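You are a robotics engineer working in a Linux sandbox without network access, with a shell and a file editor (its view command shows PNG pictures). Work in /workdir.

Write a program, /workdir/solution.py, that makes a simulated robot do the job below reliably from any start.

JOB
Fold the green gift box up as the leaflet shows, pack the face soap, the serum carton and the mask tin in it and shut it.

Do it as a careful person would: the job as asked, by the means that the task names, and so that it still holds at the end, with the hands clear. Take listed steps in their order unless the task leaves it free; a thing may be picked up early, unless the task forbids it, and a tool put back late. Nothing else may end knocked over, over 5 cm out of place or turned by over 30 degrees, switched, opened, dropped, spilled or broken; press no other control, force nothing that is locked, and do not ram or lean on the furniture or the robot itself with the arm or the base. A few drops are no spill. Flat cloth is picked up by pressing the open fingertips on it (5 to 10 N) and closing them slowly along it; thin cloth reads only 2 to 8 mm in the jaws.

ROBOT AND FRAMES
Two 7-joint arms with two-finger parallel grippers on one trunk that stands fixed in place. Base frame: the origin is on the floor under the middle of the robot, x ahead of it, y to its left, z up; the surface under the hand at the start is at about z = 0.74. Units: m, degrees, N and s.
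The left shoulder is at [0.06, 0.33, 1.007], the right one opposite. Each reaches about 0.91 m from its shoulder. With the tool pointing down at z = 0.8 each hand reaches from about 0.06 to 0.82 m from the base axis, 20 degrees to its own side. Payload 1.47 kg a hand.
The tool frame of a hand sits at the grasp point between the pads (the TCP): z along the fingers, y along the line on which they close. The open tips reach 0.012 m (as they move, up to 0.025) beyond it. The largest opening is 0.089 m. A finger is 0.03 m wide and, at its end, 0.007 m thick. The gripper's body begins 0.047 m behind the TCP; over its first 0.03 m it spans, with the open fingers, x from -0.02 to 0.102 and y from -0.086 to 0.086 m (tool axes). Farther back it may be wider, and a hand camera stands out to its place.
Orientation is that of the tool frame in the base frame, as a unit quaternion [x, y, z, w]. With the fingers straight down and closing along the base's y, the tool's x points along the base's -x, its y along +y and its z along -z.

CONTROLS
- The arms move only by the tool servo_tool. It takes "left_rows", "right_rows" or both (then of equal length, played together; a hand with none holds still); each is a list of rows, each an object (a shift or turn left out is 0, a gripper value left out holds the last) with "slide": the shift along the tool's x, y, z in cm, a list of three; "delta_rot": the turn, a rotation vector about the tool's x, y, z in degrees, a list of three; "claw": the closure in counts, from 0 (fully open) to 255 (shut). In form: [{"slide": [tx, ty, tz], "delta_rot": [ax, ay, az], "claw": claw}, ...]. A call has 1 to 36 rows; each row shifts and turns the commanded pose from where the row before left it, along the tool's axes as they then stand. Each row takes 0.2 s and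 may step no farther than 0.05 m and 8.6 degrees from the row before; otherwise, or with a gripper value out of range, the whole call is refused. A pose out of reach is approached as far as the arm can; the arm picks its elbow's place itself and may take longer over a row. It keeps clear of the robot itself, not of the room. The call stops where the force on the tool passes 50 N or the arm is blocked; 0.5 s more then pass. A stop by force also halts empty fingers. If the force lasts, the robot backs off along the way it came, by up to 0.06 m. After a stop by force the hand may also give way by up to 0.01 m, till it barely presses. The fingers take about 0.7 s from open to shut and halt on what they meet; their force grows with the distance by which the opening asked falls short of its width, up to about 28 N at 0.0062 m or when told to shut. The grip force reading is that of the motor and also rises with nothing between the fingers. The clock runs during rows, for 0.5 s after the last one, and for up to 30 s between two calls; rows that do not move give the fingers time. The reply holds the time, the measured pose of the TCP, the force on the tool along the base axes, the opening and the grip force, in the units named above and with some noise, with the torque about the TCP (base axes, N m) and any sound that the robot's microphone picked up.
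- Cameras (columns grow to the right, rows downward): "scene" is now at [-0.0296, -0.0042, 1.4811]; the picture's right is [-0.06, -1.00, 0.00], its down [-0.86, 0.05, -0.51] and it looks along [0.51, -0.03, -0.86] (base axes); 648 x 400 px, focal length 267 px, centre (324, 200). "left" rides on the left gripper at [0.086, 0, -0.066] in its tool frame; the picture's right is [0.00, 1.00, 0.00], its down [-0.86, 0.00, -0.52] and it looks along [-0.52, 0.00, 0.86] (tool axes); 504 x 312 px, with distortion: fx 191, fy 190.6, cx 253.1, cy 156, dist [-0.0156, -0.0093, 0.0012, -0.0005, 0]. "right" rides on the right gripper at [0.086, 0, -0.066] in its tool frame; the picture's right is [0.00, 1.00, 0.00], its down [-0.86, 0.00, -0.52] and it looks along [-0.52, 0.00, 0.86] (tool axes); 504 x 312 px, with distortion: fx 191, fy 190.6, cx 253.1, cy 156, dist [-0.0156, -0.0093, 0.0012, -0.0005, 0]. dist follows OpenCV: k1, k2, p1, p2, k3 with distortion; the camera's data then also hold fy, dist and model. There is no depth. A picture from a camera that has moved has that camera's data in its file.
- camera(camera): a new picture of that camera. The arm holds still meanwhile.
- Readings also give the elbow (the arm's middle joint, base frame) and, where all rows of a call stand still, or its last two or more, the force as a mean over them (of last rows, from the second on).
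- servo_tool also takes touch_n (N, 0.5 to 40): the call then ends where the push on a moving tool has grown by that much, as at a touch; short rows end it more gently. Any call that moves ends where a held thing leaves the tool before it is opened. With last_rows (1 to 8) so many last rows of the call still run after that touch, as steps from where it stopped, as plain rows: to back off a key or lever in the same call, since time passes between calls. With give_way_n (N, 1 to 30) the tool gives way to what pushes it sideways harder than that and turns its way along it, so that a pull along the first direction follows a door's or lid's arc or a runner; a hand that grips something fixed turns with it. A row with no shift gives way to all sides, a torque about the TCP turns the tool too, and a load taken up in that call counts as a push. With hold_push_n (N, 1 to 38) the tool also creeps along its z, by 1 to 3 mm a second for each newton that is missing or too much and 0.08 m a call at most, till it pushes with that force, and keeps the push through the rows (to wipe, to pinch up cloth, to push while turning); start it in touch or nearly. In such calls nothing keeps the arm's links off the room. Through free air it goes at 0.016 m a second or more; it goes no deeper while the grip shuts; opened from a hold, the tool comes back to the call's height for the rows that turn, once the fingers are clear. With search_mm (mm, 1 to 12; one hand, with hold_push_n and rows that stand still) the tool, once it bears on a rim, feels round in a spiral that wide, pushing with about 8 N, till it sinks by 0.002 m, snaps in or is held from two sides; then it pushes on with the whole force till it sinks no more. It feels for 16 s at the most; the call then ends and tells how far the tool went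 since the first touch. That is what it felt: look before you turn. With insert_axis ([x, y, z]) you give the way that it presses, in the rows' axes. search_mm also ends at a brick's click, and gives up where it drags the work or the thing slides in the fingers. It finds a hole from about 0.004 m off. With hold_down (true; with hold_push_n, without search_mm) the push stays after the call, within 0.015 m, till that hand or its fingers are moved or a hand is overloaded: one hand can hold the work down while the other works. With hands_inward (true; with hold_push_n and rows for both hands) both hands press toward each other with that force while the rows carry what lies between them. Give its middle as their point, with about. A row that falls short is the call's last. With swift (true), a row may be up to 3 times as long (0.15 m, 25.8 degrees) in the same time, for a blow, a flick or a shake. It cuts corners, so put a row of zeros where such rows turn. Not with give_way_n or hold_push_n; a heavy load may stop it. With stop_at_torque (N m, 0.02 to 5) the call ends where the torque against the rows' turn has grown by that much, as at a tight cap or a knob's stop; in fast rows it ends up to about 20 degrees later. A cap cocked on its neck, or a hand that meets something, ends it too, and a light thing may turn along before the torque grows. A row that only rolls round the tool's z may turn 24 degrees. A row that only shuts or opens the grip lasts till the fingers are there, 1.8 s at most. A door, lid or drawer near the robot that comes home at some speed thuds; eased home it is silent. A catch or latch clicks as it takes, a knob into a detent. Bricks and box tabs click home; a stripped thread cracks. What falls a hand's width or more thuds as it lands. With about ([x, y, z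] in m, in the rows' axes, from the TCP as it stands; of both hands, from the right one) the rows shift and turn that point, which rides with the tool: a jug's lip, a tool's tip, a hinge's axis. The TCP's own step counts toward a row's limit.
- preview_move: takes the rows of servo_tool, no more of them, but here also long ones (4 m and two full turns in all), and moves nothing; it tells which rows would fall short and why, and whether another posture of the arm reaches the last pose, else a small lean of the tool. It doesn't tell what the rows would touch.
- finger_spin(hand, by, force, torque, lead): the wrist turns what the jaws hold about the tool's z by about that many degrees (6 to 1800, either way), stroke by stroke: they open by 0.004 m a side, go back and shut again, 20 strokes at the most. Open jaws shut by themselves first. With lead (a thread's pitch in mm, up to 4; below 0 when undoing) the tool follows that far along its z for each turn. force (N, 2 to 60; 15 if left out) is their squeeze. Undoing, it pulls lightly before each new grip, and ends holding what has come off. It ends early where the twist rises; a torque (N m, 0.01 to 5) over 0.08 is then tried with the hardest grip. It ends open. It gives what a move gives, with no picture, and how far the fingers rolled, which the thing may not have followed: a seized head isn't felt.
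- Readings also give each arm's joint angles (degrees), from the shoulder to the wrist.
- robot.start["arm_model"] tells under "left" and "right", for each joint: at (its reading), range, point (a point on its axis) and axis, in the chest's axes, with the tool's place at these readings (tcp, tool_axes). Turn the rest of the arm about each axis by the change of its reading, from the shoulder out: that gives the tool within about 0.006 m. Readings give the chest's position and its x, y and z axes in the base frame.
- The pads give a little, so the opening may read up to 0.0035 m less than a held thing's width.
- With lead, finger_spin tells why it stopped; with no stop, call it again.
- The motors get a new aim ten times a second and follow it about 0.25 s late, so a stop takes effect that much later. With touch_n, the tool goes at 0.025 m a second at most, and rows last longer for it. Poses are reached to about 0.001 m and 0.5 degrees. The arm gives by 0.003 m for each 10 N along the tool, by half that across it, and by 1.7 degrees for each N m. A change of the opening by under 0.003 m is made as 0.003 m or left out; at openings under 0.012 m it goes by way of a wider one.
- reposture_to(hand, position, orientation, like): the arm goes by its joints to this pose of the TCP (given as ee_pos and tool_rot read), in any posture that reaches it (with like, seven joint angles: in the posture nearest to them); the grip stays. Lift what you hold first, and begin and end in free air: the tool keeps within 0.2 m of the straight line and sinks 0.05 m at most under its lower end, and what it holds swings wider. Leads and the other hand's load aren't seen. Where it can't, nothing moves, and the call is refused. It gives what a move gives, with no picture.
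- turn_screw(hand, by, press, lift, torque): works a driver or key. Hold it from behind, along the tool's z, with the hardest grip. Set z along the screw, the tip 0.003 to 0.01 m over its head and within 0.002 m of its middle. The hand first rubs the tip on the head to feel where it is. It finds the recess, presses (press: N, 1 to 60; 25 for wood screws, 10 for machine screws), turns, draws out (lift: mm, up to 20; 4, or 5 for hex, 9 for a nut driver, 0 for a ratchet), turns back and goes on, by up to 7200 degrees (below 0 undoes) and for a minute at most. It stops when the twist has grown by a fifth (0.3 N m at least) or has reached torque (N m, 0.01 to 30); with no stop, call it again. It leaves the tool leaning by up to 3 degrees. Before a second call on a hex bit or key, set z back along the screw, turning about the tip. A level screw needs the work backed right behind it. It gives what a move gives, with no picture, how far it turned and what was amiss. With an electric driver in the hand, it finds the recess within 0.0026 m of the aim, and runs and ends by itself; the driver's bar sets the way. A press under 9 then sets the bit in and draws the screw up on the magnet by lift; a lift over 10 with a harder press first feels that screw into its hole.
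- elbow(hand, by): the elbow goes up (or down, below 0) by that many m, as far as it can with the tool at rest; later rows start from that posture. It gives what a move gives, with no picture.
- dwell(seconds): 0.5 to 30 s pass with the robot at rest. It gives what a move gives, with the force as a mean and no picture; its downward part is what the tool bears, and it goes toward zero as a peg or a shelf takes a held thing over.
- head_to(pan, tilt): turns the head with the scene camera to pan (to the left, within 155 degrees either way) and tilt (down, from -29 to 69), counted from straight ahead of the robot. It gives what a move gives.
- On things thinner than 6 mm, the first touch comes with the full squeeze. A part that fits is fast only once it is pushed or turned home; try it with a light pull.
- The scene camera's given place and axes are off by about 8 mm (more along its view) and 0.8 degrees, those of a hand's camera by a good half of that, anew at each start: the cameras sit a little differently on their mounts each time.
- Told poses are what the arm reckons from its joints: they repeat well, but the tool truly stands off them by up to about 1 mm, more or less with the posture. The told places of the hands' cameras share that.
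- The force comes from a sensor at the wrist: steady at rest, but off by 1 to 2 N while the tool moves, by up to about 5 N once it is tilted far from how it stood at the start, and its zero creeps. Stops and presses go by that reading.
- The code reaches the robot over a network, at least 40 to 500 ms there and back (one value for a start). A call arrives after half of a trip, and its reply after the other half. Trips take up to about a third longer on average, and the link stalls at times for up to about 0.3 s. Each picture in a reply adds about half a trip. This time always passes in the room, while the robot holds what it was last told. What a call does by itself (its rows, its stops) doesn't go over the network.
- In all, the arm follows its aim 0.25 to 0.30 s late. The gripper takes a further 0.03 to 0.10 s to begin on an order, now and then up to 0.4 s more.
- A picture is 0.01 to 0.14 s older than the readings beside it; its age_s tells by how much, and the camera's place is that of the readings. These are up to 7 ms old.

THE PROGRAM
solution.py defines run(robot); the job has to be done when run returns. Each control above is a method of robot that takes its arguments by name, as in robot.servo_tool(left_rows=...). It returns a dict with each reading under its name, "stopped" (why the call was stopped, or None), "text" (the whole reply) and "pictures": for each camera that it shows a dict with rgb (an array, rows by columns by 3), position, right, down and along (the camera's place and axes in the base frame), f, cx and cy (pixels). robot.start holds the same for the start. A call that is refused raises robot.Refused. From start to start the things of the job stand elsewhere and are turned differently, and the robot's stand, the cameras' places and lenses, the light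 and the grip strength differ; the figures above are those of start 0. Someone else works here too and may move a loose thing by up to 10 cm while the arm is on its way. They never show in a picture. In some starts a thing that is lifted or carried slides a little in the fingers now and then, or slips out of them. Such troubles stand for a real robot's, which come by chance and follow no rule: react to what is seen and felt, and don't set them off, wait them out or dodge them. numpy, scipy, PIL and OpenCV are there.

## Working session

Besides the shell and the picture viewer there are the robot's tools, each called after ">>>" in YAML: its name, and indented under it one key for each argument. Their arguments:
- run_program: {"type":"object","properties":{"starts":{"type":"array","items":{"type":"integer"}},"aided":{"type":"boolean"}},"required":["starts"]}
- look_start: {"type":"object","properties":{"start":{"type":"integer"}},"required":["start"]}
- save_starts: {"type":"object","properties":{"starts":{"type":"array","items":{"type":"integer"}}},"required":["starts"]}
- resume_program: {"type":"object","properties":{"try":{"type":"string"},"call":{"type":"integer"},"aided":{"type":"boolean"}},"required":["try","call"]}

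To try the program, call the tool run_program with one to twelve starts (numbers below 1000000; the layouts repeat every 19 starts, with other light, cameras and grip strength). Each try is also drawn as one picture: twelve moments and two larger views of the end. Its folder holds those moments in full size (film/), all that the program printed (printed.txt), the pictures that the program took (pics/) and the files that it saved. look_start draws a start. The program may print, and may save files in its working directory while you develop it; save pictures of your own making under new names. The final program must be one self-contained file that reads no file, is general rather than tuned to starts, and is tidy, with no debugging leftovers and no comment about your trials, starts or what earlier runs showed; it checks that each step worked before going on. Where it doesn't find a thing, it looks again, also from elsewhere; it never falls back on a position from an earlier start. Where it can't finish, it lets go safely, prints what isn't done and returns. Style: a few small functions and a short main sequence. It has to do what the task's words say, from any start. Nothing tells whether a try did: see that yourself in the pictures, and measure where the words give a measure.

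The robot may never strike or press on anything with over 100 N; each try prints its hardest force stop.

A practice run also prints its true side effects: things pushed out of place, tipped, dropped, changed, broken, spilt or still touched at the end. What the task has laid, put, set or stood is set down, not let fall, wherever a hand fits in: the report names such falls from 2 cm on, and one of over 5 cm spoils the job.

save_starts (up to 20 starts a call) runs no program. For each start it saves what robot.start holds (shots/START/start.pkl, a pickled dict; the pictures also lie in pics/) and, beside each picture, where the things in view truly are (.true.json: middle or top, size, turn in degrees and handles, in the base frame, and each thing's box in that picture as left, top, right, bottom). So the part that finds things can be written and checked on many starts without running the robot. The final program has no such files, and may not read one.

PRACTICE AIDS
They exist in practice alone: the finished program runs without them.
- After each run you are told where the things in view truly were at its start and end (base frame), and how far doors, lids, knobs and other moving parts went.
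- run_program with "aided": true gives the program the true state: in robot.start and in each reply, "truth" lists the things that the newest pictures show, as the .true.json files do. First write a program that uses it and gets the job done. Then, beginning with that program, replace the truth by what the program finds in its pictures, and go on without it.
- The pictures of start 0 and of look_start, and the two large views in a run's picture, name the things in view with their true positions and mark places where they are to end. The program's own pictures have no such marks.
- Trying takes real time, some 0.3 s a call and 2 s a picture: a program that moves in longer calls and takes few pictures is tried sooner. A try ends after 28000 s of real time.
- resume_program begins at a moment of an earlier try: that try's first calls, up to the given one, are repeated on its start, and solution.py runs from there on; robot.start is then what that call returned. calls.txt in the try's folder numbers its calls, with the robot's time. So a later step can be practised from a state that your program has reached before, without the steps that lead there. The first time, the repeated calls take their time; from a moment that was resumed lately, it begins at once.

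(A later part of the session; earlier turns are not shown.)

```bash
cd /workdir; ls dev; wc -l dev/p*.py
```

```text
boxposes.npy
cstat.py
dry.py
dry2.py
dry3.py
dry4.py
dry5.py
e1.py
e10.py
e11.py
e12.py
e13.py
e14.py
e15.py
e16.py
e17.py
e18.py
e19.py
e2.py
e20.py
e21.py
e22.py
e23.py
e24.py
e25.py
e26.py
e3.py
e4.py
e5.py
e6.py
e7.py
e8.py
e9.py
geo.py
hook.py
iksim.py
kin.py
last.sh
lay.py
leaf.json
leaf.py
lib0.py
lib1.py
m0.txt
main.py
mk.sh
mk2.sh
model.py
mont.py
ortho.py
p1_base.py
p2_arms.py
p3_sight.py
p4_job.py
sh2.sh
sh3.sh
show.sh
st.py
st1.py
st1_ok034.py
vshow.py
vtest0.py
x1.py
   50 dev/p1_base.py
  151 dev/p2_arms.py
  171 dev/p3_sight.py
  446 dev/p4_job.py
  818 total
```

```bash
cd /workdir/dev; cat p1_base.py p2_arms.py p3_sight.py
```

```text
"""Fold the gift box, pack the three goods in it and shut it.

Lengths are in mm and angles in degrees. The box frame has its origin on the table under the
middle of the box's floor, with u away from the robot, v toward the lid and z up.
"""
import re

import cv2
import numpy as np
from scipy.ndimage import map_coordinates
from scipy.optimize import least_squares
from scipy.spatial.transform import Rotation

X, Y, Z = np.eye(3)
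SIDE = {"left": 1, "right": -1}
FULL_OPENING = 88.7
FINGER_HALF = np.array([15.5, 5.0])        # half the end of the shut fingers, along the tool's x and y
PARKED = {"left": ((400, 490, 960), 10, -15), "right": ((530, -230, 950), -90, 0)}   # place, yaw, lean
POSTURE = {"left": [-108, 62, 112, 125, -41, 85, -150], "right": [-21, 8, 34, 115, -5, 62, -75]}
COMPLIANCE = np.array([0.68, 0.68, 0.3])   # mm per N along the tool's axes


class Setback(Exception):
    """A step went wrong and may be tried again."""


class Unfinished(Exception):
    """A step could not be done."""


def turn(axis, angle):
    return Rotation.from_rotvec(np.multiply(axis, angle), degrees=True).as_matrix()


def cos_sin(angle):
    return np.cos(np.radians(angle)), np.sin(np.radians(angle))


class Frame:
    """A frame that lies on the table."""

    def __init__(self, x, y, z, yaw):
        self.origin, self.yaw, self.axes = np.array([x, y, z], float), yaw, turn(Z, yaw)

    def to_base(self, points):
        return np.asarray(points, float) @ self.axes.T + self.origin

    def from_base(self, points):
        return (points - self.origin) @ self.axes


# ---------------------------------------------------------------- arms

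def waypoint(point, yaw=0, lean=0, roll=0, width=0):
    """Fingertip place, the turn away from pointing down (about z, u, v in this order), opening."""
    return np.array([*point, yaw, lean, roll, width], float)


def shifted(way, shift):
    return way + waypoint(shift)


def tool_axes(yaw, lean, roll):
    return Rotation.from_euler("zxy", [yaw, lean, roll], degrees=True).as_matrix() * [-1, 1, -1]


def tip_length(width):
    """How far the fingertips reach beyond the TCP."""
    return np.interp(width, [0, 7, 20, 44, 67, FULL_OPENING], [24.5, 25, 25.4, 23.6, 19.3, 12.3])


def tip_height(axes):
    """Height of the middle of the shut fingers' end when its lowest corner touches."""
    return FINGER_HALF @ np.abs(axes[2, :2])


class Arms:
    """Moves the fingertips through waypoints given in `frame`."""

    def __init__(self, robot, frame):
        self.robot, self.frame, self.reading = robot, frame, robot.start
        self.command = {hand: self.measured(hand) for hand in SIDE}
        self.opening = {hand: self.width(hand) for hand in SIDE}
        self.clicks = 0

    def measured(self, hand):
        return (1000 * np.array(self.reading[hand + "_ee_pos"]),
                Rotation.from_quat(self.reading[hand + "_tool_rot"]).as_matrix())

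    def width(self, hand):
        return 1000 * self.reading[hand + "_width"]

    def force(self, hand):
        return np.array(self.reading[hand + "_ft_force"]) @ self.frame.axes

    def as_waypoint(self, hand, pose):
        tcp, axes = pose
        tilt = Rotation.from_matrix(self.frame.axes.T @ axes * [-1, 1, -1])
        yaw, lean, roll = tilt.as_euler("zxy", degrees=True)
        yaw = SIDE[hand] * ((SIDE[hand] * yaw + 75) % 360 - 75)
        tip = self.frame.from_base(tcp + axes[:, 2] * tip_length(self.opening[hand]))
        return waypoint(tip, yaw, lean, roll, self.opening[hand])

    def aim(self, hand):
        return self.as_waypoint(hand, self.command[hand])

    def where(self, hand):
        return self.as_waypoint(hand, self.measured(hand))

    def divide(self, hand, way, step):
        """The way as (TCP, axes, opening) in the base frame, one for each row."""
        poses, last = [], self.aim(hand)
        for goal in way:
            change = goal - last
            count = max(1, np.linalg.norm(change[:3]) / step, np.linalg.norm(change[3:6]) / 8)
            for now in np.linspace(last, goal, int(np.ceil(count - 1e-6)) + 1)[1:]:
                axes = self.frame.axes @ tool_axes(*now[3:6])
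                poses.append((self.frame.to_base(now[:3]) - axes[:, 2] * tip_length(now[6]), axes, goal[6]))
            last = goal
        return poses

    def row_to(self, hand, tcp, axes, width):
        place, stand = self.command[hand]
        slide = (tcp - place) @ stand
        slide *= 49.5 / max(np.linalg.norm(slide), 49.5)
        spin = Rotation.from_matrix(stand.T @ axes).as_rotvec(degrees=True)
        spin *= 8.55 / max(np.linalg.norm(spin), 8.55)
        self.command[hand] = place + stand @ slide, stand @ turn(spin, 1)
        row = {"slide": (slide / 10).tolist(), "delta_rot": spin.tolist()}
        if abs(width - self.opening[hand]) > 0.5:
            row["claw"] = int(np.clip(round(255 * (1 - width / FULL_OPENING)), 0, 255))
            self.opening[hand] = width
        return row

    def note(self, reading):
        self.reading = reading
        self.clicks += sum(line.count("click") for line in re.findall("heard:.*", reading["text"]))
        for hand in SIDE:
            if reading["stopped"] or hand + " hand out of reach" in reading["text"]:
                self.command[hand] = self.measured(hand)

    def move(self, ways, step=35, **options):
        """Moves one or both hands. Returns whether a touch (touch_n) ended the move."""
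        poses = {hand: self.divide(hand, way, step) for hand, way in ways.items()}
        count, done = max(map(len, poses.values())), 0
        while done < count:
            rest = {hand: [(*self.command[hand], self.opening[hand])] for hand in SIDE}
            rows = {hand + "_rows": [self.row_to(hand, *way[min(i, len(way) - 1)])
                                     for i in range(done, min(done + 36, count))]
                    for hand, way in poses.items()}
            self.note(self.robot.servo_tool(**rows, **options))
            emptied = re.search(r"row (\d+).*held thing left", self.reading["text"])
            if emptied:   # also reported when fingers come off the card: go on from that row
                poses = {**rest, **poses}
                self.opening.update({hand: self.width(hand) for hand in ways})
                done += int(emptied[1]) - 1
            elif self.reading["stopped"]:
                if "touch_n" in options:
                    return True
                raise Setback(self.reading["stopped"])
            else:
                done += 36
        return False

    def go(self, hand, way, **options):
        return self.move({hand: way}, **options)

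    def wait(self, seconds):
        self.note(self.robot.dwell(seconds=seconds))

    def approach(self, hand, goal, height=100):
        """Turns the hand where it is, clear of the other, and brings it over the goal."""
        turned, over = self.aim(hand), goal.copy()
        turned[3], turned[6], over[2] = goal[3], goal[6], height
        self.go(hand, [turned, over])

    def press(self, hand, spot, push):
        """Sets the shut fingers on the surface at `spot` and bears on it with the force `push`."""
        axes = tool_axes(*spot[3:6])
        spot = shifted(spot, Z * tip_height(axes))
        self.go(hand, [shifted(spot, 5 * Z)] * 3)
        unloaded = self.force(hand)
        self.go(hand, [shifted(spot, axes @ (COMPLIANCE * 0.7 * push[2] * axes[2]))] * 3, step=6)
        for _ in range(3):
            missing = push + self.force(hand) - unloaded
            if np.abs(missing).max() < 2.5:
                break
            self.go(hand, [shifted(self.aim(hand), axes @ (COMPLIANCE * (missing @ axes)))] * 3)

    def park(self):
        """Takes the load off the hands, lifts them, draws them aside and resets the arms' postures."""
        ways = {}
        for hand, (place, yaw, lean) in PARKED.items():
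            here = self.where(hand)
            aside = waypoint(self.frame.from_base(place), here[3], lean, 0, here[6])
            ways[hand] = [here, shifted(here, 4 * Z), shifted(here, Z * max(4, 110 - here[2])), aside,
                          waypoint(aside[:3], yaw - self.frame.yaw, lean, 0, here[6])]
        self.move(ways)
        for hand, (tcp, axes) in self.command.items():
            self.note(self.robot.reposture_to(hand=hand, position=(tcp / 1000).tolist(), like=POSTURE[hand],
                                              orientation=Rotation.from_matrix(axes).as_quat().tolist()))

# ---------------------------------------------------------------- the box as the cameras see it

def blank_panels():
    """Each panel of the flat blank: its parent, a point on its crease, its way out, its outline."""
    def across(*half):
        return [*half, *[(-u, v) for u, v in reversed(half)]]

    panels = {
        "floor": (None, (0, 0), (0, 1), across((96.5, -86.6), (96.5, 86.6))),
        "front wall": ("floor", (0, -86.6), (0, -1), across((96, -137.5), (96, -86.6))),
        "wall top": ("front wall", (0, -137.5), (0, -1), across((92, -144.4), (92, -137.5))),
        "inner wall": ("wall top", (0, -144.4), (0, -1), across((88, -195), (92, -144.4))),
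        "back wall": ("floor", (0, 86.6), (0, 1), across((96, 86.6), (96, 137.6))),
        "lid": ("back wall", (0, 137.6), (0, 1), across((92.1, 137.6), (92.1, 301))),
        "tuck": ("lid", (0, 301), (0, 1), across((87, 301), (77, 346)))}
    side = [(96.5, -83.2), (147.5, -83.2), (147.5, 83.2), (96.5, 83.2)]
    ear = [(99, 83.2), (146, 83.2), (146, 124), (136, 144), (99, 144)]
    wing = [(92.1, 142), (108, 150), (119.5, 163), (136, 191), (136, 280), (92.1, 296)]
    for place, s in ("near", -1), ("far", 1):
        panels[f"{place} side"] = "floor", (96.5 * s, 0), (s, 0), np.multiply(side, (s, 1))
        panels[f"{place} wing"] = "lid", (92.1 * s, 0), (s, 0), np.multiply(wing, (s, 1))
        for end, t in ("front", -1), ("back", 1):
            panels[f"{place} {end} ear"] = f"{place} side", (0, 83.2 * t), (0, t), np.multiply(ear, (s, t))
    return panels


PANELS = blank_panels()


def panel_faces(folds, eye):
    """Outline of the face that each panel turns to `eye`, with the creases bent by `folds`."""
    poses, faces = {None: (np.eye(3), 1.5 * Z)}, {}
    for name, (parent, crease, out, outline) in PANELS.items():
        axes, origin = poses[parent]
        bend = turn(np.cross([*out, 0], Z), folds.get(name, 0))
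        axes, origin = poses[name] = axes @ bend, origin + axes @ (np.eye(3) - bend)[:, :2] @ crease
        corners = outline @ axes[:, :2].T + origin
        faces[name] = corners + 1.5 * axes[:, 2] * np.sign((eye - corners[0]) @ axes[:, 2])
    return faces


class View:
    """A picture, with the error of its camera's mount: a shift and a turn in the camera's axes."""

    def __init__(self, picture, mount):
        self.picture, self.mount = picture, mount
        self.eye = 1000 * np.array(picture["position"])
        self.rgb = cv2.GaussianBlur(np.asarray(picture["rgb"], np.float32), (0, 0), 0.6)
        red, green, blue = np.moveaxis(self.rgb / (self.rgb.sum(2, keepdims=True) + 10), 2, 0)
        self.card = np.float32((green - red > 0.05) & (green > blue))
        self.wood = np.float32((red - blue > 0.05) & (red > green) & (green > blue))
        self.greenness = self.rgb[..., 1] - self.rgb[..., 0]

    def project(self, points):
        lens = self.picture
        axes = np.array([lens["right"], lens["down"], lens["along"]]).T
        seen = ((points - self.eye) @ axes - self.mount[:3]) @ turn(self.mount[3:], 1)
        x, y = np.moveaxis(np.clip(seen[..., :2] / np.maximum(seen[..., 2:], 1), -1.7, 1.7), -1, 0)
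        k1, k2, p1, p2, k3 = lens.get("dist", [0] * 5)
        r = x * x + y * y
        gain = 1 + k1 * r + k2 * r ** 2 + k3 * r ** 3
        x, y = (x * gain + 2 * p1 * x * y + p2 * (r + 2 * x * x),
                y * gain + 2 * p2 * x * y + p1 * (r + 2 * y * y))
        return np.stack([lens["f"] * x + lens["cx"], lens.get("fy", lens["f"]) * y + lens["cy"]], -1)


def sample(image, pixels):
    return map_coordinates(image, [pixels[..., 1], pixels[..., 0]], order=1)


def table_grid(height, cell):
    """Points over the work area; rows run along the base's x, columns along its y."""
    x, y = np.meshgrid(np.arange(50, 950, cell), np.arange(-600, 800, cell), indexing="ij")
    return np.dstack([x, y, np.full(x.shape, height)])


def rim_points(corners, spacing=6):
    """Points along an outline and the direction of the edge at each."""
    points, directions = [], []
    for a, b in zip(corners, np.roll(corners, -1, 0)):
        length = np.linalg.norm(b - a)
        for along in np.arange(spacing / 2, length - 2, spacing):
            points.append(a + (b - a) * along / length)
            directions.append((b - a) / length)
    return np.array(points), np.array(directions)


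def silhouette(view, frame, folds):
    """The box's area in the picture, points on its border and their outward normals there."""
    area, points, normals = np.zeros(view.card.shape, np.uint8), [], []
    for face in panel_faces(folds, frame.from_base(view.eye)).values():
        rim, directions = rim_points(face)
        pixels = view.project(frame.to_base(rim))
        normal = (view.project(frame.to_base(rim + directions)) - pixels)[:, ::-1] * (1, -1)
        normal *= np.sign(np.sum(normal * (pixels - pixels.mean(0)), 1, keepdims=True))
        points.append(rim)
        normals.append(normal / (np.linalg.norm(normal, axis=1, keepdims=True) + 1e-9))
        cv2.fillPoly(area, [np.int32(np.round(16 * view.project(frame.to_base(face))))], 1, shift=4)
    area, points, normals = np.float32(area), np.vstack(points), np.vstack(normals)
    pixels = view.project(frame.to_base(points))
    outer = np.all([sample(area, pixels + gap * normals) < 0.1 for gap in (2, 3.5)], 0)
    return area, points[outer], normals[outer]


def find_border(view, frame, folds, span):
    """Border points of the model with the pixels, within `span`, where card meets table."""
    _, points, normals = silhouette(view, frame, folds)
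    pixels = view.project(frame.to_base(points))
    offsets = np.arange(-span, span + 0.01, 0.125)[:, None, None]
    drop = (sample(view.greenness, pixels + (offsets - 0.8) * normals)
            - sample(view.greenness, pixels + (offsets + 0.8) * normals))
    drop *= (sample(view.card, pixels + (offsets - 2) * normals) > 0.7)
    drop *= (sample(view.wood, pixels + (offsets + 2.5) * normals) > 0.7)
    weight = np.maximum(drop - 0.6 * drop.max(0), 0)[..., None]
    found = drop.max(0) > 12
    edge = pixels + normals * (weight * offsets).sum(0) / (weight.sum(0) + 1e-9)
    return points[found], normals[found], edge[found]


def fit_box(views, frame, folds, spans, mounts=()):
    """Fits the box's place, and the given camera mounts, to the views.

    Returns the frame and how many border points agree with it.
    """
    def unpack(x):
        for mount, values in zip(mounts, x[3:].reshape(-1, 6)):
            mount[:] = values
        return Frame(*x[:2], frame.origin[2], x[2])

    def misses(x):
        box = unpack(x)
        return np.concatenate([np.sum((view.project(box.to_base(points)) - edge) * normals, 1)
                               for view, (points, normals, edge) in zip(views, borders)])

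    x = np.concatenate([frame.origin[:2], [frame.yaw], *mounts])
    trust = np.concatenate([[0.01] * 3, *[[0.1] * 3 + [1] * 3] * len(mounts)])
    for span in spans:
        borders = [find_border(view, unpack(x), folds, span) for view in views]
        prior = np.concatenate([x[:3], np.zeros(len(x) - 3)])
        x = least_squares(lambda x: np.append(misses(x), trust * (x - prior)), x,
                          loss="cauchy", f_scale=max(0.4, span / 5), diff_step=1e-5).x
    return unpack(x), np.sum(np.abs(misses(x)) < 0.8)


def search_box(view, frame, folds, cell=4):
    """Where on the table the box's silhouette, as seen at `frame`, matches the picture best."""
    grid = table_grid(frame.origin[2], cell)
    seen = sample(view.card - view.wood, view.project(grid))
    area = silhouette(view, frame, folds)[0]
    x, y = np.meshgrid(np.arange(-320, 321, cell), np.arange(-320, 421, cell), indexing="ij")
    best = []
    for yaw in np.arange(-50, 51, 2.5):
        points = frame.to_base(np.dstack([x, y, 0 * x]) @ turn(Z, yaw))
        shape = sample(area, view.project(points))
        shape = 2 * shape - cv2.dilate(shape, np.ones((9, 9)))
        score = cv2.filter2D(seen, -1, shape, anchor=(320 // cell, 320 // cell), borderType=cv2.BORDER_CONSTANT)
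        best.append((score.max(), *grid.reshape(-1, 3)[score.argmax()], yaw))
    return Frame(*max(best)[1:])


def free_place(view, frame, folds, room, wish, cell=5):
    """The place nearest to `wish` at which the rectangle `room` (u, u, v, v) is bare table."""
    grid = table_grid(frame.origin[2], cell)
    box = cv2.dilate(silhouette(view, frame, folds)[0], np.ones((7, 7)))
    taken = np.float32(sample(np.maximum(view.wood, box), view.project(grid)) < 0.5)
    near, far, right, left = np.array(room) // cell
    blocked = cv2.boxFilter(taken, -1, (left - right, far - near), anchor=(-right, -near), normalize=False)
    cost = blocked + 0.5 * np.abs(grid[..., :2] - wish).sum(2)
    return Frame(*grid.reshape(-1, 3)[cost.argmin()], 0)
```

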